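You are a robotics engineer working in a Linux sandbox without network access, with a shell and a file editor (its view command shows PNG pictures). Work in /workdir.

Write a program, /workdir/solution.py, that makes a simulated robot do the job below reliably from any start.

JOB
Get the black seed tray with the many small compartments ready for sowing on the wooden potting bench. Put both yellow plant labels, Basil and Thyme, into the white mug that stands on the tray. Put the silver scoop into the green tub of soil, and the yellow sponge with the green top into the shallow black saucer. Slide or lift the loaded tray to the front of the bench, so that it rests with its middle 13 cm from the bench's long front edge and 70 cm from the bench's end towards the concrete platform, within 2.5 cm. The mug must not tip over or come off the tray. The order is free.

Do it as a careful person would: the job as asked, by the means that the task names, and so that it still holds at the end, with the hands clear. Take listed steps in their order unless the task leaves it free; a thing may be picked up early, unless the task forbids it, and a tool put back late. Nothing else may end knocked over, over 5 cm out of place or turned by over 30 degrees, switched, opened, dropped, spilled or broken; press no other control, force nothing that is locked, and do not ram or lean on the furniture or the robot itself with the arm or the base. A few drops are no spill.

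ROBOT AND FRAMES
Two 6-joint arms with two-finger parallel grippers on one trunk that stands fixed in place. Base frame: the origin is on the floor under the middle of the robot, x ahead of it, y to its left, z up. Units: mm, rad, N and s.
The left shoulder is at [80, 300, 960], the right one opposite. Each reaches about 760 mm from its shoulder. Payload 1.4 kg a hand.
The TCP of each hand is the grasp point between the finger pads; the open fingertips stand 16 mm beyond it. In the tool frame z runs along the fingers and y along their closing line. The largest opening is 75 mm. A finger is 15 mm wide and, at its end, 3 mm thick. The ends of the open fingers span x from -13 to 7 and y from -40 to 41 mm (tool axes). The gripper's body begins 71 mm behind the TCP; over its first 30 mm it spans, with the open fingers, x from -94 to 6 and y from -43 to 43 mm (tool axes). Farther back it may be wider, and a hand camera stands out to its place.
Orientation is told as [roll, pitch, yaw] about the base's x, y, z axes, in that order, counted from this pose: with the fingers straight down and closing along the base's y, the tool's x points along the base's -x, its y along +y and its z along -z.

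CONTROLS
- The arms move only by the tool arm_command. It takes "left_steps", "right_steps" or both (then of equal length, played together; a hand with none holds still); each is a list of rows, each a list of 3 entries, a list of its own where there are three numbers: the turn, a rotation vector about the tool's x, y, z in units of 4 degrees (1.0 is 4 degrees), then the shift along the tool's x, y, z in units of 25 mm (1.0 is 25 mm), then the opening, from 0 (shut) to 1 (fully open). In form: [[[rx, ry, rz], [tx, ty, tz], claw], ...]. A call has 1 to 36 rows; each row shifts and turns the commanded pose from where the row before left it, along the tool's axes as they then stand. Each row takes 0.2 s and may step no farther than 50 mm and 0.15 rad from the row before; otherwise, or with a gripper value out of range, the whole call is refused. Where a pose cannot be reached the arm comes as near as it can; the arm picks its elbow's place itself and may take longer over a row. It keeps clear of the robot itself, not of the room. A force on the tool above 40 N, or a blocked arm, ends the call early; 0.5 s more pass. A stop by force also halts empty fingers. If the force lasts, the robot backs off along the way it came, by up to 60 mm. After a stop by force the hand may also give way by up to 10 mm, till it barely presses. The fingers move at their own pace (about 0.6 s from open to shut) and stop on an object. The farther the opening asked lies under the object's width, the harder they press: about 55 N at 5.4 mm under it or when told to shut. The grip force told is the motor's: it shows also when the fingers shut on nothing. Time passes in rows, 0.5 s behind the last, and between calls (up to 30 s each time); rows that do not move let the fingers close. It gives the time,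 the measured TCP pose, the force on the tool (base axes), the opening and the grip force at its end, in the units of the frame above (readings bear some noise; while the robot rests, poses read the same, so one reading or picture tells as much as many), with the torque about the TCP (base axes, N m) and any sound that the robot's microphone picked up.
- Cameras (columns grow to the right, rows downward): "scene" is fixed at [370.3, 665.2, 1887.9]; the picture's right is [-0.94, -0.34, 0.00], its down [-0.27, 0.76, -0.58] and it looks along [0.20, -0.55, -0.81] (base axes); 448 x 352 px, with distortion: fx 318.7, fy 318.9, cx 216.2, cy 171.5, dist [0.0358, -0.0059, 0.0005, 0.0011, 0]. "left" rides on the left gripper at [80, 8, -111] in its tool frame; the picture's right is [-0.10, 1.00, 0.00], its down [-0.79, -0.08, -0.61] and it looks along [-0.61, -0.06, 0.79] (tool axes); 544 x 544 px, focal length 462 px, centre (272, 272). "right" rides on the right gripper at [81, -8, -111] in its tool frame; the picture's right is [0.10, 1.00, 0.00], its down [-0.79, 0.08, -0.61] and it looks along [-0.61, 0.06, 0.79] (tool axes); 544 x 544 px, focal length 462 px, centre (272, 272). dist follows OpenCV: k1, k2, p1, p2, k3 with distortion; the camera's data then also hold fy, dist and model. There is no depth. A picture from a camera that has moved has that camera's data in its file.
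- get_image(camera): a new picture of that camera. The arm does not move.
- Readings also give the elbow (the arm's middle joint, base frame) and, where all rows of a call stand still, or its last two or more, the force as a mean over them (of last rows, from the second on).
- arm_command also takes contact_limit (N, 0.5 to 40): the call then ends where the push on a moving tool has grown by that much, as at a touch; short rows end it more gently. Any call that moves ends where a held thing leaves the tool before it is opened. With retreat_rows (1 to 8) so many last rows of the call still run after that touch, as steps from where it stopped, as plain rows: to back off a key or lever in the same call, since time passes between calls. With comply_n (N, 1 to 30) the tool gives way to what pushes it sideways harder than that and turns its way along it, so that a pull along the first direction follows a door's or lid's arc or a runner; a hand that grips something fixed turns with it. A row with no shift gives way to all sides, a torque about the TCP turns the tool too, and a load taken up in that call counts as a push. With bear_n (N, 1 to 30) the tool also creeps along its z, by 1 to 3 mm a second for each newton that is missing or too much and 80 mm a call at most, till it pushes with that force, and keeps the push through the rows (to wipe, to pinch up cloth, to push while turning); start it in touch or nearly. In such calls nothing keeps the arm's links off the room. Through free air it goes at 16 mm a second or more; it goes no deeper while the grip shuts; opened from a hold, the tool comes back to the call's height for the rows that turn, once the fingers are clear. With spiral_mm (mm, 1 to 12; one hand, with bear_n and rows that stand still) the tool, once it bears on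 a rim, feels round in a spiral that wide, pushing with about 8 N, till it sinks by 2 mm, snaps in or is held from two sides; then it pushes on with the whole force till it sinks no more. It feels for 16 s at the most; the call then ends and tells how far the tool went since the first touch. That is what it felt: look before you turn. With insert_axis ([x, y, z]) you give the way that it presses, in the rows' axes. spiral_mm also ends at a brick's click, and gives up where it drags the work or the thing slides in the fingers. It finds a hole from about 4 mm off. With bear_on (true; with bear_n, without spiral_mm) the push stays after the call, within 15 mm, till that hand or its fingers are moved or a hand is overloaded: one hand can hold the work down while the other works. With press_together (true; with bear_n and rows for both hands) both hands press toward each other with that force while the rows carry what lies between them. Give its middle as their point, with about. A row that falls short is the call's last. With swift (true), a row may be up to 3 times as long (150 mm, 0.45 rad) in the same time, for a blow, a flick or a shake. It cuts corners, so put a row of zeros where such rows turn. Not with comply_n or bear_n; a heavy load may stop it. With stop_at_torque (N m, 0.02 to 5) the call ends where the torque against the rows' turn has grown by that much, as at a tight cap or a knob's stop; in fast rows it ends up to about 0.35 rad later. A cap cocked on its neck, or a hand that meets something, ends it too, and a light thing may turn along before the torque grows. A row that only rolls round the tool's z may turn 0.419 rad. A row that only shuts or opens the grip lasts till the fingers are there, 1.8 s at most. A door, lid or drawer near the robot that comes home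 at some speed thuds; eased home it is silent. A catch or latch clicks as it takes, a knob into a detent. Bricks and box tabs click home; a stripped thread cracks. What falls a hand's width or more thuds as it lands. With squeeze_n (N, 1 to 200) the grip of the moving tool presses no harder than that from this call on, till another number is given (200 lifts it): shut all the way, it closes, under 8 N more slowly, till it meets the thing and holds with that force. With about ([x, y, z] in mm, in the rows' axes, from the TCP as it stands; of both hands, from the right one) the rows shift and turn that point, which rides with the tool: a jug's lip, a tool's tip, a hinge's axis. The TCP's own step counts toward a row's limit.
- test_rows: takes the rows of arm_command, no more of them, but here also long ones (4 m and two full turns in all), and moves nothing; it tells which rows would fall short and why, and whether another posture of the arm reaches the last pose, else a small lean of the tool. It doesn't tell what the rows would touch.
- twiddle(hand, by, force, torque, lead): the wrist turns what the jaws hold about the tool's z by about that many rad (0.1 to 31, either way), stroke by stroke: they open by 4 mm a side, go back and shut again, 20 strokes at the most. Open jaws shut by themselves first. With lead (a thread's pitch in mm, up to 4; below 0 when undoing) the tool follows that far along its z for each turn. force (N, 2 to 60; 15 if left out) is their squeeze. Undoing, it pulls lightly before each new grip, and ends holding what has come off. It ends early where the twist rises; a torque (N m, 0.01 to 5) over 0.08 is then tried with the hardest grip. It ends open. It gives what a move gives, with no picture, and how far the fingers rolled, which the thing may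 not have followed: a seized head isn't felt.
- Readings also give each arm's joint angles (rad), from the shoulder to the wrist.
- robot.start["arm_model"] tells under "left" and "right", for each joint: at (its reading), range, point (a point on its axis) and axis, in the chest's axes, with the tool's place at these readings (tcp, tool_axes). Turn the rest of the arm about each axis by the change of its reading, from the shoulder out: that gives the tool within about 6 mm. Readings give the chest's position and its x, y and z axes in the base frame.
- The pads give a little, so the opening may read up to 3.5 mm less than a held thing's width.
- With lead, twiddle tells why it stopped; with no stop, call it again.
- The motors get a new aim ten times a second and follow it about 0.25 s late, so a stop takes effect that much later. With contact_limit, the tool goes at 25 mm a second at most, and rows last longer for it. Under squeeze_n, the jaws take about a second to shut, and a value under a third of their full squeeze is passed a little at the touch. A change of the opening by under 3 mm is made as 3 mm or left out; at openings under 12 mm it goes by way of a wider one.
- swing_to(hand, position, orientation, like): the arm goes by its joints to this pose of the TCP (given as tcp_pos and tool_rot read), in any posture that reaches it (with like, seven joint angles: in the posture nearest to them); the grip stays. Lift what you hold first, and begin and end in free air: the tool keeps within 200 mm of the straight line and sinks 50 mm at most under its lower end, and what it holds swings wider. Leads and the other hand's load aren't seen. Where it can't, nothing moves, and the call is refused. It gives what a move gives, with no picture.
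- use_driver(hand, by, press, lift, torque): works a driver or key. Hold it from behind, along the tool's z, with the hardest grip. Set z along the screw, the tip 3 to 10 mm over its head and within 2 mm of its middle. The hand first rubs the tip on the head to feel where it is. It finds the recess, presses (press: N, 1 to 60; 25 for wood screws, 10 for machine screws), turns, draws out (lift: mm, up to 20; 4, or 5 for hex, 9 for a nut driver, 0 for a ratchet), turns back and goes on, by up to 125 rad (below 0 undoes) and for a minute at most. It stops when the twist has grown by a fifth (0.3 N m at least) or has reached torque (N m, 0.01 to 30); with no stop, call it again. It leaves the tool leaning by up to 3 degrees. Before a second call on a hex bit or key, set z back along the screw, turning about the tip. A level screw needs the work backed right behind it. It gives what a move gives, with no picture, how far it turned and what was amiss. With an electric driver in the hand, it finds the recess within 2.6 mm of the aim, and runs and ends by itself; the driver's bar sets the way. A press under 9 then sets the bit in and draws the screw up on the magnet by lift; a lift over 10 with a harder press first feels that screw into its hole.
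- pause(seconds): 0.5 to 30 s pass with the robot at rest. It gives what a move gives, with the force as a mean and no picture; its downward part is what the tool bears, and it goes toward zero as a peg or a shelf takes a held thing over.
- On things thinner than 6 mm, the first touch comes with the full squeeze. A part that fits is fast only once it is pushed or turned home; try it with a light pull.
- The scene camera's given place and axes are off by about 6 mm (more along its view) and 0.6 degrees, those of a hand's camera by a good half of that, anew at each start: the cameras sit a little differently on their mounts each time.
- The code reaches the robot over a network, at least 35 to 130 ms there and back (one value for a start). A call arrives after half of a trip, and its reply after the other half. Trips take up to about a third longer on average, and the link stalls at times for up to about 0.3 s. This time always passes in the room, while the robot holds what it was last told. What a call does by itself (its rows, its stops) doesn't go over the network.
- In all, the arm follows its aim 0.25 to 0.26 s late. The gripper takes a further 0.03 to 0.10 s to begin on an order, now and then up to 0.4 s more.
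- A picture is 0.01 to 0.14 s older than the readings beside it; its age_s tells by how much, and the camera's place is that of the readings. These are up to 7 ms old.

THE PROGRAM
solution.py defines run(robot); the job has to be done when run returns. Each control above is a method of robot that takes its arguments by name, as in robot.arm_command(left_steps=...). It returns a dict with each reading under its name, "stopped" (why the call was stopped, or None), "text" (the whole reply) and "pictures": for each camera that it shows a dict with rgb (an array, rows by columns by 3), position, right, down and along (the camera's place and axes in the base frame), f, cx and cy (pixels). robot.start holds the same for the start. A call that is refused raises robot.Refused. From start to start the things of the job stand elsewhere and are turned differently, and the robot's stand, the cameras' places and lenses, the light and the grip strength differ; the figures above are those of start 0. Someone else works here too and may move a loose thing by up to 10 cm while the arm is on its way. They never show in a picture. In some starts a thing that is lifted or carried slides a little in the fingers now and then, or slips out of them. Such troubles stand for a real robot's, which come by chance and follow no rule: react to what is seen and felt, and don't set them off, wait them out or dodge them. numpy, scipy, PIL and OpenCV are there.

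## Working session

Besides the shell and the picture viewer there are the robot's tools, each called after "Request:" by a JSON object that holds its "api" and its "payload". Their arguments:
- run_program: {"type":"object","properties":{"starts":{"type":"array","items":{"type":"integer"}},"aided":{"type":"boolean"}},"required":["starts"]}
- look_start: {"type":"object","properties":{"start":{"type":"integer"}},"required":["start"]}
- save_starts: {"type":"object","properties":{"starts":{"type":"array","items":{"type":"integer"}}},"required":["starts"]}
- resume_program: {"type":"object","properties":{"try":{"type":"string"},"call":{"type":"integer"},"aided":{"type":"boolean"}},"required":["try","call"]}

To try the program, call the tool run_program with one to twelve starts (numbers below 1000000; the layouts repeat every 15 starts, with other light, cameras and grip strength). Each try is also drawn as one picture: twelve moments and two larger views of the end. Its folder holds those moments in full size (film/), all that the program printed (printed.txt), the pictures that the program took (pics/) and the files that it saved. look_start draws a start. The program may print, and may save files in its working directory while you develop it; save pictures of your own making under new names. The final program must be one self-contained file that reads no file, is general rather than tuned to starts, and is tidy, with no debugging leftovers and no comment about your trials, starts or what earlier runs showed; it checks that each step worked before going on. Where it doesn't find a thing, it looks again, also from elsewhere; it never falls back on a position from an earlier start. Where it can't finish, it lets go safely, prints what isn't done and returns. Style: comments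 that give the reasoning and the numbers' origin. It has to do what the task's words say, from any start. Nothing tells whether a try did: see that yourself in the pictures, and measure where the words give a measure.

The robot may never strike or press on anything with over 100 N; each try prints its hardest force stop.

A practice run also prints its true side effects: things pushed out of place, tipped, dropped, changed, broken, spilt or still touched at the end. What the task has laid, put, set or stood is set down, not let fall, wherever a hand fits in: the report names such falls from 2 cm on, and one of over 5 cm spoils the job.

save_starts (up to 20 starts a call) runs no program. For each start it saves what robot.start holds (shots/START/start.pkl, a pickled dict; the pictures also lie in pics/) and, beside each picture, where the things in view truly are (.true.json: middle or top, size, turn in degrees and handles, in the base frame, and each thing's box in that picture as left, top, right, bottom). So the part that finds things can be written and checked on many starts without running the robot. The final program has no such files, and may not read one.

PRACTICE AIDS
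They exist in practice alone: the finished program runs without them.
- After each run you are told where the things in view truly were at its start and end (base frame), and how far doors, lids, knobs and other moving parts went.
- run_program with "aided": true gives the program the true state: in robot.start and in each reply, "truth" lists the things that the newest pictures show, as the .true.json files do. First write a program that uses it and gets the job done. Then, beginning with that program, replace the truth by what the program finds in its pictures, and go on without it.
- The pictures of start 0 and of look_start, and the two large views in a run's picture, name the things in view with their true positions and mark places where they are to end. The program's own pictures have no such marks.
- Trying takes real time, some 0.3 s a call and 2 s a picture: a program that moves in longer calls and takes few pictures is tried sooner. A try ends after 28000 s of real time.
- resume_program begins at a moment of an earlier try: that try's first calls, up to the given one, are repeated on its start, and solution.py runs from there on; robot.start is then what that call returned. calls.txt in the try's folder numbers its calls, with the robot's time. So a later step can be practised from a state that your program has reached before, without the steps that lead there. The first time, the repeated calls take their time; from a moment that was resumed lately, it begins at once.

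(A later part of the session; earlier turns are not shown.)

```bash
cd /workdir; sed -n 520,960p solution.py
```

```text
    """Something that stands at a flat pose (x, y, yaw in degrees) on the level z.

    Its shape, as measured, in its own axes u, v, up:
      colour, parts  what it shows as, and the convex bodies of that colour
      lines          a kind of line on it and points along such lines, where these place it finely
      blocks         the room it takes: (middle along u, half u, half v, corner radius, height)
      balls          (u, v, up, radius) round it, for when it is carried
      period         the turn after which it looks the same (0 if it is round)
    The agreement() with the pictures that it takes, mostly half or less of what it gives in plain view:
      enough         to count as found
      still          to count as still there, in a close look that shows a part of it
    Its handling:
      clear          height over the grip at which the fingertips are just above the thing
      press          how far under the grip to aim, so that the fingertips bear on the bench
      squeeze, give  grip force (N), and how far the opening may then differ from its width
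      seat           how far under its place to aim, so that it rests before it is let go
      tops           points to drag it by, with the fingers tilted by drag_tilt at most
      drags          how far it may be dragged at a time
    """
    period, level, lines, drags = 360, BENCH_Z, None, (40, 80, 120, 160)

    def __init__(self, pose, z=None, axes=None):
        self.pose = np.array(pose, float)
        self.z = self.level if z is None else z
        self.axes = turn(2, np.radians(self.yaw)) if axes is None else axes

    @classmethod
    def in_space(cls, frame):
        """One that need not stand level."""
        return cls(at(frame[0], bearing(frame[1][:, 0])), frame[0][2], frame[1])

    @property
    def xy(self):
        return self.pose[:2]

    @property
    def yaw(self):
        return self.pose[2]

    def frame(self):
        return at(self.xy, self.z), self.axes

    def moved(self, shift, turned=(0, 0, 0)):
        """The thing after a shift, and a turn (a rotation vector in degrees) on the spot."""
        p, R = self.frame()
        return self.in_space((p + shift, rot(np.radians(turned)) @ R))

    def to_world(self, points):
        p, R = self.frame()
        return p + np.asarray(points, float) @ R.T

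    def bodies(self):
        return [self.to_world(part) for part in self.parts]

    def outside(self, points, flat=False):
        """Distance of points from the thing (flat: from its ground plan); negative within."""
        p, R = self.frame()
        u, v, height = np.moveaxis((points - p) @ R, -1, 0)
        gaps = []
        for middle, half_u, half_v, corner, top in self.blocks:
            side, above = outside_box(u - middle, v, half_u, half_v, corner), height - top
            gaps.append(side if flat else np.where((side > 0) & (above > 0), np.hypot(side, above),
                                                   np.maximum(side, above)))
        return np.min(gaps, 0)


class Vessel(Thing):
    """Round and open at the top. hollow: the wall's radius at its floor and at its rim, and the
    heights of both. some: the share of its mouth from which a thing shows in it; a label that
    stands edge on fills 2 %."""
    period, some = 0, 0.012

    def outside(self, points, flat=False):
        if flat:
            return super().outside(points, flat)
        foot, mouth, floor, rim = self.hollow
        radius, height = np.linalg.norm(points[..., :2] - self.xy, axis=-1), points[..., 2] - self.z
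        wall = np.array([mouth - foot, rim - floor])
        share = np.clip(((radius - foot) * wall[0] + (height - floor) * wall[1]) / (wall @ wall), 0, 1)
        from_wall = np.hypot(radius - foot - share * wall[0], height - floor - share * wall[1]) - 2
        return np.where(radius < foot, np.minimum(from_wall, height - floor), from_wall)


class Label(Thing):
    """It points from the stem's tip to the head. Being flat and of one colour, it matches its shape
    almost fully, which tells it from other yellow things."""
    name, colour, enough, still = "label", "yellow", 0.75, 0.6
    clear, press, squeeze, give, seat = 12, 10, 15, 4, 0
    tops = [(28, 0, 2), (35, 20, 2), (35, -20, 2), (-5, 0, 2), (-38, 0, 2)]
    drag_tilt = 40       # tilted further, the fingers touch it beside their pads and slide over it
    blocks = [(34.75, 17.75, 31, 5, 2), (-12.5, 40, 5.5, 4, 2)]
    parts = [slab(half_u, half_v, corner, 0, top, middle) for middle, half_u, half_v, corner, top in blocks]
    balls = np.array([(u, v, 1, 2) for u in (19, 35, 51) for v in (-29, 0, 29)]
                     + [(u, 0, 1, 2) for u in (-51, -30, -5)])


class Sponge(Thing):
    """It squashes, so it is held lightly, and the opening says little."""
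    name, colour, enough, still, period = "sponge", "sponge", 0.4, 0.55, 180
    clear, press, squeeze, give, seat = 35, 0, 8, 35, 5
    tops, drag_tilt = [(0, 0, 32)], 55
    blocks = [(0, 45, 30, 3, 32)]
    parts = [slab(45, 30, 3, 0, 32)]
    balls = np.array(list(itertools.product((-39, -13, 13, 39), (-24, -12, 0, 12, 24), (8, 16, 25), [8])))


class Saucer(Vessel):
    name, colour, enough, still, hollow = "saucer", "black", 0.45, 0.5, (64, 75, 4, 23)
    tops = [(0, 0, 4)] + [at(radius * heading(yaw), 4) for radius in (20, 40) for yaw in range(0, 360, 60)]
    drag_tilt, drags = 40, range(20, 80, 10)
    blocks = [(0, 78, 78, 78, 25)]
    parts = [slab(77, 77, 77, 0, 25, taper=13)]
    balls = np.array([(*at(66 * heading(yaw), 12), 12) for yaw in range(0, 360, 15)])


class Tub(Vessel):
    name, colour, enough, still, hollow = "tub", "green", 0.4, 0.4, (75, 94, 14, 90)
    some = 0.04          # the scoop fills a tenth or more
    blocks = [(0, 98, 98, 98, 92)]
    parts = [slab(97, 97, 97, 0, 91, taper=25)]


SCOOP_RISE = 0.147       # slope of the scoop's handle when it lies on the bench


class Scoop(Thing):
    """It points from the blade's tip to the handle. It takes the full squeeze, as its weight lies
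    well ahead of the grip."""
    name, colour, enough = "scoop", "silver", 0.15
    clear, press, squeeze, give, seat = 32, 0, 55, 8, 10
    blocks = [(-46, 63, 37, 15, 41), (60, 50, 14, 10, 39)]
    parts = [sections((-109, 10, 10, 6), (-95, 26, 26, 16), (-65, 35, 35, 32), (17, 37, 37, 41)),
             sections((17, 7, 19, 99), (85, 11, 28, 99), (103, 9, 30, 99), (109, 4, 30, 99))]
    balls = np.array([(-105, 0, 5, 5), (-92, 22, 13, 5), (-92, -22, 13, 5), (-60, 0, 20, 20), (0, 0, 20, 20)]
                     + [(u, v, 32, 8) for u in (-60, 10) for v in (-30, 30)]
                     + [(u, 0, 15.5 + SCOOP_RISE * u, 10) for u in range(30, 106, 10)])


class Handle(Thing):
    """From close by, the scoop's blade mirrors the wood, and only its handle can be made out."""
    colour, still, parts = "metal", 0.2, Scoop.parts[1:]
    blade = np.array([(u, v, 22, 22) for u in (-100, -70, -40, -20, 0) for v in (-25, 0, 25)])


class Tray(Thing):
    """Six cells by four. Its plastic is thin, so it is held lightly."""
    name, colour, enough, still, period = "tray", "black", 0.35, 0.12, 180
    clear, press, squeeze, give = 24, 0, 12, 9
    blocks = [(0, 165, 110, 4, 50)]
    parts = [slab(164, 109, 4, 0, 49, taper=18)]
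    ribs_u, ribs_v = np.arange(-3, 4) * 53.2, np.arange(-2, 3) * 52.5
    lines = "ribs", np.array([(u, v, 49.5) for u in ribs_u[1:-1] for v in np.arange(-105, 106, 3)]
                             + [(u, v, 49.5) for v in ribs_v[1:-1] for u in np.arange(-160, 161, 3)])


class Mug(Vessel):
    """It is found by its blue rim."""
    name, colour, enough, still, hollow, level = "mug", "rim", 0.08, 0.07, (41, 42, 3, 78), BENCH_Z + 50
    blocks = [(0, 45, 45, 45, 80)]
    parts = [np.array([at(43.2 * heading(angle), 78.5) for angle in range(0, 360, 4)])]
    lines = "rim", parts[0]


class Brush(Thing):
    """Not part of the job, but tall, and it lies next to the saucer."""
    name, colour, enough, period = "brush", "blue", 0.4, 180
    blocks = [(0, 145, 22, 10, 78)]
    parts = [slab(142, 11, 10, 50, 76)]


class FullMug(Thing):
    """The room to leave round the mug for its handle and the labels in it."""
    level, colour = Mug.level, None
    blocks = [(0, 60, 60, 60, 112), (0, 76, 76, 76, 75)]
    parts = [slab(52, 52, 52, 0, 104, taper=10)]


class FullTub(Thing):
    """The room to leave round the tub for the scoop's handle."""
    blocks = [(0, 135, 135, 135, 145)]


class Backdrop(Thing):
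    """The pots, bottle, jug and fan along the back of the bench, seen from the bench's corner."""
    blocks = [(480, 150, 1500, 1, 300)]


# ---------------------------------------------------------------- moving an arm
# A pose is a pair (place, axes).

def compose(a, b):
    return a[0] + a[1] @ b[0], a[1] @ b[1]


def inverse(a):
    return -a[1].T @ a[0], a[1].T


def shifted(pose, shift):
    return pose[0] + shift, pose[1]


def backed_off(pose, length):
    return shifted(pose, -length * pose[1][:, 2])


def between(a, b, share):
    return a[0] + (b[0] - a[0]) * share, a[1] @ rot(rot_vector(a[1].T @ b[1]) * share)


def distance(a, b):
    """Shift (mm) and turn (rad) between two poses."""
    return np.linalg.norm(a[0] - b[0]), np.linalg.norm(rot_vector(a[1].T @ b[1]))


def straight(a, b, step):
    """Poses from a to b. A turn counts as at 280 mm, so that 42 mm keep to a row's 0.15 rad."""
    shift, angle = distance(a, b)
    count = int(max(1, np.ceil(shift / step), np.ceil(angle * 280 / step)))
    return [between(a, b, k / count) for k in range(1, count + 1)]


# Balls (x, y, z, radius; tool axes) that enclose the hand, measured from pictures of it.
# A finger's y counts from its pad.
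FINGER = np.array([(-6, 2, 13, 2.5), (4, 2, 13, 2.5), (2, 4, -5, 5), (0, 8, -25, 7), (-3, 16, -50, 10),
                   (-21, 4, -3, 4), (-37, 5, -20, 5), (-52, 6, -37, 6), (-15, 14, -22, 6), (-25, 28, -50, 8)])
BODY = np.array([(x, y, -70, 17) for x in (-86, -48, -8) for y in (-35, 0, 35)]
                + [(-42, 0, z, 32) for z in (-110, -140, -170)] + [(-112, 0, -170, 42)]
                + [(85, 0, -117, 17), (50, 0, -120, 12), (15, 0, -120, 12)])


def hand_balls(opening):
    finger = FINGER + [0, opening / 2, 0, 0]
    return np.vstack([BODY, finger, finger * [1, -1, 1, 1]])


def placed(balls, pose):
    return np.c_[pose[0] + balls[:, :3] @ pose[1].T, balls[:, 3]]


def room(pose, balls, obstacles, bench=True):
    """The narrowest gap between balls that ride on a pose and the bench or the obstacles."""
    points = placed(balls, pose)[:, :3]
    gaps = [thing.outside(points) for thing in obstacles] + [points[:, 2] - BENCH_Z] * bench
    return float((np.array(gaps) - balls[:, 3]).min()) if gaps else np.inf


def tight(margin, least, ample):
    """A surcharge of up to 20 on a plan whose margin is not ample; infinite under the least."""
    return np.inf if margin < least else 20 * max(0.0, (ample - margin) / (ample - least))


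def cheapest(options, *surcharges):
    """Of (cost, option) pairs, the lowest cost with surcharges, and its option (None if there is none)."""
    best = np.inf, None
    for cost, option in sorted(options, key=lambda item: item[0]):
        for surcharge in surcharges:
            if cost < best[0]:
                cost += surcharge(option)
        if cost < best[0]:
            best = cost, option
    return best


class Arm:
    """The balls round an arm (its links are some 80 mm thick) and what it holds, with the tool at a pose."""

    def __init__(self, hand, pose):
        points = skeleton(hand.side, joints(hand.side, *pose)[0])[0]
        links = np.vstack([np.linspace(a, b, 7) for a, b in zip(points[1:4], points[2:5])])
        self.balls = np.vstack([np.c_[links, np.full(len(links), 42)], placed(hand.balls(), pose)])

    def outside(self, points):
        return (cdist(points, self.balls[:, :3]) - self.balls[:, 3]).min(1)

    def gap(self, other):
        return (self.outside(other.balls[:, :3]) - other.balls[:, 3]).min()


class Grip(NamedTuple):
    """A way to hold a kind of thing."""
    kind: type
    pose: tuple          # of the tool, in the thing's axes
    opening: float       # to come with
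    width: float         # that the fingers should then find

    def tool(self, frame):
        return compose(frame, self.pose)

    def frame(self, tool):
        return compose(tool, inverse(self.pose))

    def load(self):
        """The thing's balls in the tool's axes."""
        return placed(self.kind.balls, inverse(self.pose))


class Hand:
    """One arm. It takes true poses; aim is the pose commanded, in the terms of the arm's readings."""

    def __init__(self, robot, side):
        self.robot, self.side, self.survey = robot, side, Survey()
        self.reply = robot.start
        self.aim = self.reading()
        self.claw = 1.0
        self.bias = np.zeros(3)          # what the last picture showed beyond the survey's model
        self.held = None                 # the Grip on what it holds
        self.taken_at = None             # its pose when it took that

    def reading(self):
        R = Rotation.from_euler("xyz", self.reply[f"{self.side}_tool_rot"]).as_matrix()
        return np.array(self.reply[f"{self.side}_tcp_pos"], float), R @ FINGERS_DOWN

    def to_true(self, pose):
        return shifted(self.survey.to_true(self.side, *pose), self.bias)

    def to_reading(self, pose):
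        return self.survey.to_reading(self.side, *shifted(pose, -self.bias))

    def pose(self):
        return self.to_true(self.reading())

    @property
    def opening(self):
        return self.reply[f"{self.side}_opening"]

    def balls(self):
        own = hand_balls(self.opening)
        return own if self.held is None else np.vstack([own, self.held.load()])

    def strain(self, *poses):
        """The surcharge for poses that leave the joints less than 3 to 10 degrees for corrections."""
        if any(joints(self.side, *pose)[1] < -0.2 for pose in poses):     # a quick test for most
            return np.inf
        return tight(min(joints(self.side, *self.to_reading(pose))[1] for pose in poses), 0.05, 0.18)

    def follow(self, path, rest=0, **options):
        """Runs through poses as the arm reads them, then rests for some rows.
        The rows' units are 4 degrees and 25 mm, and a call takes 36 of them."""
        rows, (p, R) = [], self.aim
        for pose in path:
            next_p, next_R = within_reach(self.side, pose)
            rows.append([(np.degrees(rot_vector(R.T @ next_R)) / 4).tolist(),
                         (R.T @ (next_p - p) / 25).tolist(), self.claw])
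            p, R = next_p, next_R
        rows += [[[0, 0, 0], [0, 0, 0], self.claw]] * rest
        for first in range(0, len(rows), 36):
            steps = {f"{self.side}_steps": rows[first:first + 36]}
            try:
                self.reply = self.robot.arm_command(**steps, **options)
            except self.robot.Refused as refusal:
                self.aim = self.reading()
                raise Failed(f"a move of the {self.side} arm was refused: {refusal}") from refusal
            if self.reply["stopped"] or any("out of reach" in key for key in self.reply):
                self.aim = self.reading()
                raise Failed(f"the {self.side} arm was stopped: {self.reply['stopped'] or 'out of reach'}")
        self.aim = p, R

    def move(self, pose, step=15):
        """Aims straight for a pose, by step mm a row."""
        self.follow(straight(self.aim, self.to_reading(pose), step), rest=1)

    def advance(self, pose, step=6):
        """Moves on from where the tool is, keeping the lead that its aim has over it."""
        want, have = self.to_reading(pose), self.reading()
        aim = self.aim[0] + want[0] - have[0], want[1] @ have[1].T @ self.aim[1]
        self.follow(straight(self.aim, aim, step), rest=2)

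    def settle(self, pose, within=2.0, tries=3):
        """Friction leaves the tool some mm off its aim: aim past the target by what is missing,
        or a little less, as a joint that breaks loose overshoots."""
        for _ in range(tries):
            shift, angle = distance(pose, self.pose())
            if shift < within and angle < within / 100:
                break
            self.advance(between(self.pose(), pose, 0.85))

    def relax(self):
        """Takes the lead out of the aim, so that the arm does not spring when it lets go."""
        self.follow(straight(self.aim, self.reading(), 8), rest=1)

    def astray(self):
        """After a stop, what the arm was last told is only guessed. An empty hand near the
        shoulder rests within 10 mm and a degree of its aim, unless that guess was wrong."""
        shift, angle = distance(self.aim, self.reading())
        return shift > 13 or angle > 0.03

    def level(self):
        """Pressing on the bench tips the wrist; this brings both fingertips back to one height."""
        for _ in range(3):
            p, R = self.pose()
            if abs(R[2, 1]) < 0.005:     # under 0.4 mm across the open fingers
                break
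            axis = np.cross(UP, R[:, 1])
            self.advance((p, rot(R[2, 1] * axis) @ R))

    def joint_path(self, stations, step):
        """Tool poses along straight lines between sets of joint angles; the hand is some 600 mm out."""
        path, last = [], self.aim
        for a, b in zip(stations, stations[1:]):
            count = int(np.abs((b - a) * [1, 1, 1, 0.7, 0.7, 0.6]).max() * 600 / step) + 1
            for k in range(1, count + 1):
                pose = skeleton(self.side, a + (b - a) * k / count)[2]
                path += straight(last, pose, step)
                last = pose
        return path

    def travel(self, goal, obstacles, step=32):
        """Goes by the joints, over high poses if the direct way comes too close to something."""
        start, (end, slack) = joints(self.side, *self.aim)[0], joints(self.side, *self.to_reading(goal))
        if slack < 0:
            raise Failed("a pose is out of reach")
        start, balls = np.clip(start, JOINT_LOW + 0.01, JOINT_HIGH - 0.01), self.balls()
        ends = [(pose[0], room(pose, balls, obstacles) - 3) for pose in (self.to_true(self.aim), goal)]

        def wanted(pose):        # a moving arm strays by up to 20 mm; near a tight end less has to do
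            return min(20, *(gap + 0.15 * np.linalg.norm(pose[0] - place) for place, gap in ends))

        def inside(q):
            return np.clip(q, JOINT_LOW + 0.1, JOINT_HIGH - 0.1)

        def raised(q, pitch):    # the shoulder drawn back lifts the hand and brings it nearer
            return inside(q + [0, -pitch, 0, 0.4 * pitch, 0, 0])

        def moved(q, up, back):
            way = up * UP - back * heading(np.degrees(q[0]))
            return inside(joints(self.side, *shifted(skeleton(self.side, q)[2], way))[0])

        routes = [[]]
        for pitch in (0.1, 0.2, 0.35, 0.5):
            routes += [[raised((start + end) / 2, pitch)], [raised(start, pitch), raised(end, pitch)]]
        ways = [(0, 0), (60, 0), (130, 0), (40, 70), (110, 110)]
        routes += [[moved(start, *out), moved(end, *back)] for out, back in itertools.product(ways, ways)]
        best = -np.inf, None
        for route in routes:
            path = self.joint_path([start, *route, end], step)
            poses = [self.to_true(pose) for pose in path]
            gaps, needs = np.transpose([(room(pose, balls, obstacles), wanted(pose)) for pose in poses])
            if (gaps >= np.minimum(needs, 6)).all():
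                best = max(best, ((gaps - needs).min(), path), key=lambda item: item[0])
            if best[0] >= 0:
```

```bash
cd /workdir; sed -n 960,1420p solution.py
```

```text
            if best[0] >= 0:
                break
        if best[1] is None:
            raise Failed(f"the {self.side} arm has no free way")
        self.follow(best[1], rest=2)

    def grip(self, opening, rest=5, **options):
        """Five rows are the second that the fingers may take."""
        self.claw = float(np.clip(opening / 75, 0, 1))
        self.follow([], rest, **options)

    def still_holds(self):
        """Whether the fingers, given time to shut on nothing, stay as wide as what they took."""
        self.follow([], rest=2)
        if abs(self.opening - self.held.width) > self.held.kind.give:
            self.held = None
        return self.held is not None

    def look(self, hidden=np.zeros((0, 4))):
        """Takes a picture, which also tells where the hand truly is."""
        picture = self.robot.get_image(camera=self.side)["pictures"][self.side]
        view = View(picture, self.side, self.reading(), self.opening)
        self.survey.add(view, hidden)
        self.bias = self.survey.tool_of(view)[0] - self.survey.to_true(self.side, *view.reading)[0]
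        return view


# ---------------------------------------------------------------- finding things

def silhouette(view, things):
    """The pixels that things would cover in a picture."""
    mask = np.zeros(view.free.shape, np.uint8)
    for thing in things:
        for body in thing.bodies():
            hull = cv2.convexHull(np.round(view.project(body) * 16).astype(np.int32))
            if thing.colour == "rim":
                cv2.polylines(mask, [hull], True, 1, 3, shift=4)
            else:
                cv2.fillConvexPoly(mask, hull, 1, shift=4)
    return mask


def without(views, things):
    """Copies of pictures that leave out where the things stand."""
    copies = [copy.copy(view) for view in views]
    for view in copies:
        view.free = view.free * (1 - cv2.dilate(silhouette(view, things), disc(3)))
    return copies


def evidence(view, kind):
    """For each pixel, 1 if it speaks for this kind of thing, down to -1 if against it."""
    def like(colour):
        return view.likeness[colour].astype(np.float32) / 255

    if kind is Mug:
        image = like("rim")
    elif kind is Label:              # closed over the lettering
        image = 2 * cv2.morphologyEx(like("yellow"), cv2.MORPH_CLOSE, disc(2)) - 1
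    elif kind in (Tray, Saucer):     # their glints, and what is in or over them, say little
        image = like("black") - like("wood") - 0.2 * (like("silver") + like("sponge"))
    elif kind in (Tub, Sponge):      # nor do the soil, or the sheen on the sponge's top
        image = like(kind.colour) - like("wood") - 0.2 * like("metal")
    elif kind is Scoop:              # much of it mirrors the wood
        image = 1.35 * np.minimum(1.5 * like("silver"), 1) - 0.35
    else:
        image = 2 * like(kind.colour) - 1
    return image * view.free


def seen_share(view, thing):
    """How much of a thing's outline lies in the free part of a picture."""
    return float(view.sample(view.free, np.vstack(thing.bodies())[None]).mean())


def best_views(views, thing, count=5):
    """The pictures that show the most of a thing from nearest; those located on the grain go first."""
    def worth(view):
        return seen_share(view, thing) / np.linalg.norm(view.c - thing.frame()[0]) * (0.2 + view.located)

    best = sorted(views, key=worth, reverse=True)[:count]
    return [view for view in best if seen_share(view, thing) > 0.15]


def climb(score, start, steps, finest):
    """Maximises a score by steps along each coordinate, halving them down to a share finest."""
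    best, value, scale = np.array(start, float), score(np.array(start, float)), 1.0
    while scale >= finest:
        before = value
        for k in np.nonzero(steps)[0]:
            for sign in (1, -1):
                trial = best.copy()
                trial[k] += sign * scale * steps[k]
                if (result := score(trial)) > value:
                    best, value = trial, result
                    break
        if value == before:
            scale /= 2
    return best, value


def covered(things, views, images):
    """The sum of the images within the things' silhouettes."""
    return sum(cv2.sumElems(cv2.copyTo(image, silhouette(view, things)))[0]
               for view, image in zip(views, images))


def fit(things, views, step=4.0, leaning=False):
    """Shifts and turns things of one kind till they cover the most evidence; gives that too.
    Leaning ones may also rise and tip."""
    kind = type(things[0])
    steps = step * np.tile([1, 1, leaning, leaning, leaning, kind.period > 0], len(things))
    by, value = 0 * steps, 0.0

    def moved(by):
        return [thing.moved(*each) for thing, each in zip(things, by.reshape(-1, 2, 3))]

    def on_lines(by):
        points = moved(by)[0].to_world(kind.lines[1])[None]
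        return sum(view.sample(image, points).sum() for view, image in zip(views, images))

    if kind is not Mug:
        images = [evidence(view, kind) for view in views]
        by, value = climb(lambda by: covered(moved(by), views, images), by, steps, 0.06)
    for sigma in (8, 4, 2) if kind.lines else ():
        images = [blur(view.likeness[kind.lines[0]], sigma) for view in views]
        by, value = climb(on_lines, by, steps * sigma / 8, 0.1)
    return moved(by), value


def agreement(things, views):
    """1 if the things' colour fills their silhouettes and ends there, about 0 for a chance place."""
    inner, outer = [], []
    for view in views:
        image, mask = evidence(view, type(things[0])), silhouette(view, things)
        inner.append(image[(mask & view.free) > 0])
        outer.append(image[(cv2.dilate(mask, disc(12)) - cv2.dilate(mask, disc(3))) & view.free > 0])
    inner, outer = np.concatenate(inner + [[]]), np.concatenate(outer + [[]])
    if min(len(inner), len(outer)) < 150:        # too few pixels to tell
        return 0.0
    return float(inner.mean() - outer.mean()) / (1 if isinstance(things[0], Mug) else 2)


def overlaid(views, images, points):
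    """The mean of images at points; each counts by how finely it shows a level there."""
    total, weight = 0.0, 0.3
    for view, image in zip(views, images):
        sharp = np.minimum(1e3 * (view.c[2] - BENCH_Z) / np.linalg.norm(points - view.c, axis=2) ** 2, 4) ** 2
        total += view.sample(image, points) * sharp
        weight += view.sample(view.free.astype(np.float32), points) * sharp
    return (total / weight).astype(np.float32)


def candidates(kind, views, centre, half, taken, count):
    """The places where a kind's ground plan best matches all pictures laid over each other,
    leaving out those that other things have taken."""
    sample = kind((0, 0, 0))
    points = np.vstack(sample.bodies())
    reach = np.linalg.norm(points[:, :2], axis=1).max() + 15
    step = 2.0 if kind in (Label, Mug) else 4.0
    grid = Grid(centre, np.add(half, reach), step)
    images = [blur(evidence(view, kind), 1.5) for view in views]
    # A tall thing smears away from the cameras at its foot, and towards them at its top.
    levels = points[:, 2].mean() + np.array([-0.8, 0.8]) * points[:, 2].std()
    fused = np.minimum(*(overlaid(views, images, grid.points(z)) for z in levels))
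    fused -= fused.min()
    level = grid.points(sample.z)
    patch = Grid((0, 0), step * (int(reach / step) + 0.5), step).points(sample.z) + [step / 2, step / 2, 0]
    found, vacant = [], (np.abs(level[..., :2] - centre[:2]) < half).all(2)
    for thing in taken:
        vacant &= thing.outside(level, flat=True) > 0
    for yaw in np.arange(0, kind.period or 1, 8):
        gap = kind((0, 0, yaw)).outside(patch, flat=True)
        if kind is Mug:
            gap = np.abs(np.linalg.norm(patch[..., :2], axis=2) - 43) - 3
        inside, ring = gap < 0, (gap > 2) & (gap < 14)
        match = vacant * cv2.filter2D(fused, -1, inside / inside.sum() - 0.5 * ring / ring.sum(),
                                      borderType=cv2.BORDER_CONSTANT)
        for row, column in np.argwhere((match == cv2.dilate(match, disc(4))) & (match > 0.6 * match.max())):
            found.append((match[row, column], kind((*grid.to_world((column, row)), yaw))))
    chosen = []                  # the best ones that differ by more than fit() makes up for
    for _, thing in sorted(found, key=lambda item: -item[0]):
        if all(np.linalg.norm(thing.xy - other.xy) > 12
               or abs(wrap(thing.yaw - other.yaw, kind.period or 1)) > 20 for other in chosen):
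            chosen.append(thing)
        if len(chosen) == count:
            break
    return chosen


def find(kind, views, centre, half, taken):
    """The best match of a kind within half of centre, and its agreement."""
    best = None, 0.0
    for guess in candidates(kind, views, centre, half, taken, 4):
        some = best_views(views, guess)
        things = fit([guess], some)[0]
        quality = agreement(things, some)
        if quality > best[1] and (np.abs(things[0].xy - centre[:2]) < np.add(half, 20)).all():
            best = things[0], quality
    if kind is Sponge and best[0]:       # one that has slipped may lean on the saucer's rim
        some = best_views(views, best[0])
        things = fit(best[:1], some, leaning=True)[0]
        if (quality := agreement(things, some)) > best[1] + 0.1:
            best = things[0], quality
    return best


def find_labels(views, centre, half, taken, count):
    """One label, or two that may lie across each other, and their agreement."""
    guesses = candidates(Label, views, centre, half, taken, 3 if count == 1 else 30)
    if not guesses:
        return [], 0.0
    groups = []
    for first in guesses[:4]:
        some = best_views(views, first, 4)
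        images = [evidence(view, Label) for view in some]
        masks = {id(guess): [silhouette(view, [guess]) for view in some] for guess in guesses}

        def added(other):
            return sum(image[theirs > mine].sum() for image, theirs, mine
                       in zip(images, masks[id(other)], masks[id(first)]))

        partners = sorted((other for other in guesses if other is not first), key=added, reverse=True)
        groups += [[first]] if count == 1 else [[first, other] for other in partners[:2]]
    some = list({id(view): view for group in groups[:1] for label in group
                 for view in best_views(views, label, 3)}.values())
    labels = max((fit(group, some, 2.0) for group in groups), key=lambda result: result[1], default=[[]])[0]
    return labels, min((agreement(labels, best_views(views, label, 3)) for label in labels), default=0.0)


def filled(vessel, kind, views):
    """The share of a vessel's mouth that shows a kind's colour, in the pictures that see it best.
    Only plain colour counts, as the sheen on a wall is faintly like silver."""
    mouth, rim = vessel.hollow[1::2]
    points = Grid(vessel.xy, mouth, 2.0).points(vessel.z + rim)
    points = points[np.linalg.norm(points[..., :2] - vessel.xy, axis=2) < mouth - 4][None]
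    shares = []
    for view in best_views(views, vessel):
        if (seen := view.sample(view.free, points)).mean() > 0.3:
            shares.append((view.sample(view.likeness[kind.colour], points) > 200).sum() / seen.sum())
    return float(np.mean(shares)) if shares else 0.0


def find_corner(views):
    """The bench's front corner at the robot's left, towards the concrete platform, as a flat pose
    whose yaw points to the back; and how sharp the fainter of its two edges is.

    Along an edge the light board meets the dark below it: at the board's top, or, where a camera
    looks at that side of it, at its underside."""
    grid = Grid((600, 100), (250, 750), 2.0)
    points, steps = grid.points(BENCH_Z), []
    for axis, inward in ((0, 1), (1, -1)):
        total, seen = 0, 1.0
        for view in views:
            level = points - BOARD * UP * (inward * (points[..., axis:axis + 1] - view.c[axis]) > 0)
            free = cv2.erode(view.sample(view.free, level) * view.resolves(level), disc(3))
            light = blur(np.log(view.sample(blur(view.rgb[..., 0], 0.8), level) + 12), 1)
            total = total + np.clip(inward * np.gradient(light, axis=1 - axis), -0.08, 0.08) * free
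            seen = seen + free
        steps.append((total / seen).astype(np.float32))

    def line_scores(image, points):
        cells = grid.to_cell(points).astype(np.float32)
        return cv2.remap(image, cells[..., 0], cells[..., 1], cv2.INTER_LINEAR).sum(1)

    best = -np.inf, None         # of all pairs of square lines where the robot may have the bench
    depths, widths = np.arange(370.0, 600), np.arange(430.0, 820)
    for yaw in np.arange(-12, 12.1, 0.25):
        back, left = heading(yaw), heading(yaw + 90)
        front = line_scores(steps[0], depths[:, None, None] * back + np.arange(-600, 600, 4)[:, None] * left)
        along = depths[front.argmax()] + np.arange(0, 300, 4)
        end = line_scores(steps[1], widths[:, None, None] * left + along[:, None] * back)
        if front.max() + end.max() > best[0]:
            corner = depths[front.argmax()] * back + widths[end.argmax()] * left
            best = front.max() + end.max(), at(corner, yaw), min(front.max() / 300, end.max() / 75)
    return best[1:]


def edge_shown(label, other, views):
    """How plainly a label's edge shows where it crosses the other: only the upper one's does."""
    points = Grid(label.xy, 60, 0.5).points(label.z + 3)
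    gap = label.outside(points, flat=True)
    edge = points[(np.abs(gap) < 0.25) & (other.outside(points, flat=True) < -2)]
    if len(edge) < 10:
        return 0.0
    normal = np.stack([label.outside(edge + step, flat=True) - label.outside(edge - step, flat=True)
                       for step in np.eye(3) / 2], -1)
    across = edge[:, None] + normal[:, None] * np.arange(-2.5, 2.6, 0.5)[:, None]
    contrasts = []
    for view in views:
        seen = view.sample(view.free, across).min(1) > 0
        if seen.mean() > 0.5:
            profile = view.sample(blur(view.rgb, 0.5).sum(2), across[seen])
            profile = cv2.blur(profile, (1, 7))
            contrasts.append(np.percentile(profile[:, :5].max(1) - profile[:, 3:].min(1), 35))
    return float(np.mean(contrasts)) if contrasts else 0.0


def fit_held(grip, view, tool):
    """The grip as a picture of the hand shows it. Between flat fingers a thing can only slide along
    them and turn about their closing line; a slide is believed if it explains the picture far better."""
    image = evidence(view, grip.kind)

    def slid(by):
        slide = np.array([by[0], 0, by[1]]), turn(1, np.radians(by[2]))
        return grip._replace(pose=compose(grip.pose, slide))

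    def shown(by):
        return [grip.kind.in_space(slid(by).frame(tool))]

    def score(by):       # where the picture leaves a slide open, it is taken to be small
        return covered(shown(by), [view], [image]) - 40 * np.abs(by).sum()

    by = max((climb(score, (0, 0, angle), np.full(3, 4.0), 0.1) for angle in (0, -20, 20)),
             key=lambda result: result[1])[0]
    before, after = (agreement(shown(each), [view]) for each in (np.zeros(3), by))
    return slid(by) if after > max(grip.kind.enough, before + 0.12) else grip


# ---------------------------------------------------------------- planning

# The functions of this part give (cost, option) pairs; a cost of 1 is about a degree off the best.

def label_grips(label, others, side):
    """A flat label can only be pinched by its edges, with the fingertips on the bench: across the
    stem, along the head beside the stem, or across the head. The last grip of the list serves when
    the head points at the robot, and takes the label into the mug head first."""
    azimuth = bearing(at(label.xy, 0) - SWIVEL[side])
    for yaw, place, opening, width, cost in ((0, (0, 0), 26, 11, 10), (90, (35, -19), 48, 35.5, 0),
                                             (-90, (35, 19), 48, 35.5, 0), (0, (39, 0), 75, 62, 15),
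                                             (180, (-36, 0), 26, 11, 70)):
        # The wrist is softest in the arm's plane: fingers far apart in it may miss the 2 mm edge.
        cost += 0.8 * width * abs(np.sin(np.radians(label.yaw + yaw - azimuth)))
        for tilt in range(-15, 46, 5):
            R = attitude(yaw, tilt)
            corners = np.array([[-8, 0, 15.5], [6, 0, 15.5]]) @ R.T      # of a fingertip
            touch = corners[corners[:, 2].argmin()] if abs(tilt) > 5 else corners.mean(0)
            grip = Grip(Label, (at(place, -corners[:, 2].min()) - at(touch, 0), R), opening, width)
            # The fingers' way over the bench should not cross the other label.
            p, R = grip.tool(label.frame())
            way = p + np.array([(x, sign * y / 2, 15) for x in (-8, 6) for sign in (1, -1)
                                for y in (width + 2, (width + opening) / 2, opening + 6)]) @ R.T
            crowded = any((other.outside(way, flat=True) < 1).any() for other in others)
            yield cost + abs(tilt) + 150 * crowded, grip


def label_places(grip, mug, side, second):
    """Where a label may be let go. It leans away from the robot, and settles that way; so the
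    first goes in further back and the second in front of it. Its foot should come as near to the
    mug's floor (gap) as the fingers' room at the rim allows."""
    head_first = grip.pose[1][0, 0] > 0.5
    azimuth = bearing(at(mug.xy, 0) - SWIVEL[side])
    for yaw, steep, gap in itertools.product(range(-45, 46, 15), range(60, 91, 5), (5, 15, 25, 35, 45)):
        R = turn(2, np.radians(azimuth + yaw)) @ turn(1, -np.radians(steep))
        run = (75 - gap) / np.tan(np.radians(steep))         # from its foot to the rim's height
        # The 62 mm head has less play in the mug than the stem, and has to stay nearer its middle.
        ahead = (-6 if second else 2) - 0.25 * run if head_first else (-13 if second else 2) - 0.5 * run
        foot = at(mug.xy, mug.z + Mug.hollow[2] + gap) + ahead * heading(azimuth + yaw)
        yield (abs(steep - 75) + abs(yaw) / 3 + 0.7 * gap,
               (foot + 52.5 * R[:, 0], R @ turn(2, np.pi * head_first)))


def sponge_grips():
    """Across its width. Being soft and light, it gives way to fingers that stand a little askew;
    but their tips have to pass it evenly, with some 6 mm a side, or one of them tips it over."""
    for flip, tilt, roll, askew, back in itertools.product((0, 180), range(0, 56, 5), (0, -10, 10),
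                                                           (0, -10, 10), (0, 12, 24)):
        R = turn(2, np.radians(flip + askew)) @ turn(0, np.radians(roll)) @ attitude(0, tilt)
        place = -back * heading(flip) + [0, -R[1] @ [-3, 0, 16], 21 + abs(roll) / 2]
        yield abs(tilt - 35) + 2 * abs(roll) + 3 * abs(askew) + back, Grip(Sponge, (place, R), 75, 60)


def sponge_places(grip, saucer, side):
    """Flat on the middle of the saucer's floor, best with the hand in the arm's plane."""
    square = bearing(at(saucer.xy, 0) - SWIVEL[side]) - bearing(-grip.pose[1][:, 0])
    for yaw in range(-60, 61, 10):
        yield abs(yaw), (at(saucer.xy, saucer.z + Saucer.hollow[2]), turn(2, np.radians(square + yaw)))


def scoop_grips():
    """Across the handle, best near the blade. It is round, so the hand may lean to either side of it."""
    for flip, tilt, roll, u in itertools.product((0, 180), range(-20, 51, 10), range(-40, 41, 10),
                                                 (45, 60, 75)):
        R = turn(1, -SCOOP_RISE) @ turn(0, np.radians(roll)) @ attitude(flip, tilt)
        yield (abs(tilt - 15) / 3 + abs(roll) / 2 + (u - 45) / 2,
               Grip(Scoop, (np.array([u, 0, 15.5 + u * SCOOP_RISE]) - 3 * R[:, 2], R), 46, 18))


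def scoop_places(tub):
    """The scoop is longer than the tub is wide: its tip stands on the soil, 60 mm from the middle,
    and its handle lies on the opposite rim, or comes to lie there."""
    for yaw, pitch, roll in itertools.product(range(0, 360, 15), (24, 28, 32), (0, -12, 12, -24, 24)):
        R = turn(2, np.radians(yaw)) @ turn(1, -np.radians(pitch)) @ turn(0, np.radians(roll))
        tip = at(tub.xy, tub.z + Tub.hollow[2]) - 60 * heading(yaw)
        yield 3 * (pitch - 24) + abs(roll), (tip + 109 * R[:, 0], R)


def tray_grips(tray, mug, way):
    """On a rib or the rim, with the fingertips 14 mm deep in the cells beside it. The tray follows
    best if the pull goes through the middle of its weight, most of which is the mug's."""
    across = np.cross(UP, way) / np.linalg.norm(way)
    cells_u, cells_v = (Tray.ribs_u[1:] + Tray.ribs_u[:-1]) / 2, (Tray.ribs_v[1:] + Tray.ribs_v[:-1]) / 2
    ribs = [(u, v, yaw) for u in cells_u for v in Tray.ribs_v for yaw in (0, 180)]
    ribs += [(u, v, yaw) for u in Tray.ribs_u for v in cells_v for yaw in (90, -90)]
    for (u, v, yaw), tilt in itertools.product(ribs, range(0, 51, 5)):
        R = attitude(yaw, tilt)
        lever = (tray.to_world([u, v, 0]) - at((tray.xy + 2 * mug.xy) / 3, 0)) @ across
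        yield (abs(lever) + abs(tilt - 25) / 2,
               Grip(Tray, (np.array([u, v, 38]) - 15 * R[:, 2] + tilt / 10 * heading(yaw), R), 32, 10))


# ---------------------------------------------------------------- the job

# Poses of the left hand (x, y, z, yaw, tilt, spin) whose pictures overlap and together cover the
# bench as far as the arm reaches; the right hand takes their mirror images. The spun ones look
# down more steeply, and the middle ones see the same grain as the other hand.
SWEEP = [(380, 510, 1075, 32, 22, 0), (430, 350, 1075, 8, 22, 0), (420, 180, 1075, -16, 22, 0),
         (400, 30, 1075, -25, 26, 0), (420, -80, 1070, -42, 44, 20), (430, -50, 1080, -43, 40, 100),
         (490, 130, 1090, -22, 35, 100), (510, 330, 1090, 4, 35, 100), (470, 500, 1090, 26, 35, 90),
         (500, 400, 1090, 13, 35, -100), (500, 210, 1090, -12, 35, -100)]
# Later sweeps go higher, over what has been put in mug and tub, and look from a little elsewhere.
SWEEP_SHIFTS = [0, (-15, 0, 25, 0, 5, 0), (-20, 20, 25, 3, 5, 0), (-25, -15, 25, -3, 6, 0)]
PARKED = (330, 400, 1060, 20, 18, 0)     # before the bench, and out of the other arm's way
HOVER = 60                       # how far a hand stands back from its grip to look at the thing
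TRAY_GOAL = (130, -700, 0)       # from the bench's corner, as the job gives it


def own_pose(hand, place, shift=0):
    """The true pose for one of the places above, which are given as the arm reads them."""
    sign = 1 if hand.side == "left" else -1
    x, y, z, yaw, tilt, spin = np.add(place, shift)
    return hand.to_true((np.array([x, sign * y, z], float), attitude(sign * yaw, tilt, sign * spin)))


class Job:
    """What is known of the bench, and the steps of the job."""

    def __init__(self, robot):
        self.hands = self.right, self.left = Hand(robot, "right"), Hand(robot, "left")
        self.things, self.corner = {}, None
        self.under = []          # the second label, while things[Label] is the upper one
        self.in_mug = 0          # labels; one hides the other there, so they are counted going in
        self.picked = set()      # the kinds that a hand has held
        self.first_place = {}    # where each kind was first found
        self.shifts = itertools.chain(SWEEP_SHIFTS[:1], itertools.cycle(SWEEP_SHIFTS[1:]))

    def other(self, hand):
        return self.left if hand is self.right else self.right

    def obstacles(self, *but):
        """What a hand has to keep clear of, but for some kinds. The flat labels need no room."""
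        roomy = {Mug: FullMug, Tub: Tub if Scoop in self.things else FullTub}
        found = [roomy.get(kind, kind)(thing.pose)
                 for kind, thing in self.things.items() if kind not in (Label, *but)]
        return found + ([] if self.corner is None else [Backdrop(self.corner)])

    def brim(self, vessel):
        """A vessel as a load has to clear it: a label that leans in the mug stands up to 20 mm out of it."""
        return self.things[vessel].moved(20 * UP * (vessel is Mug and self.in_mug > 0))

    def go(self, hand, pose, near=None, step=32):
```

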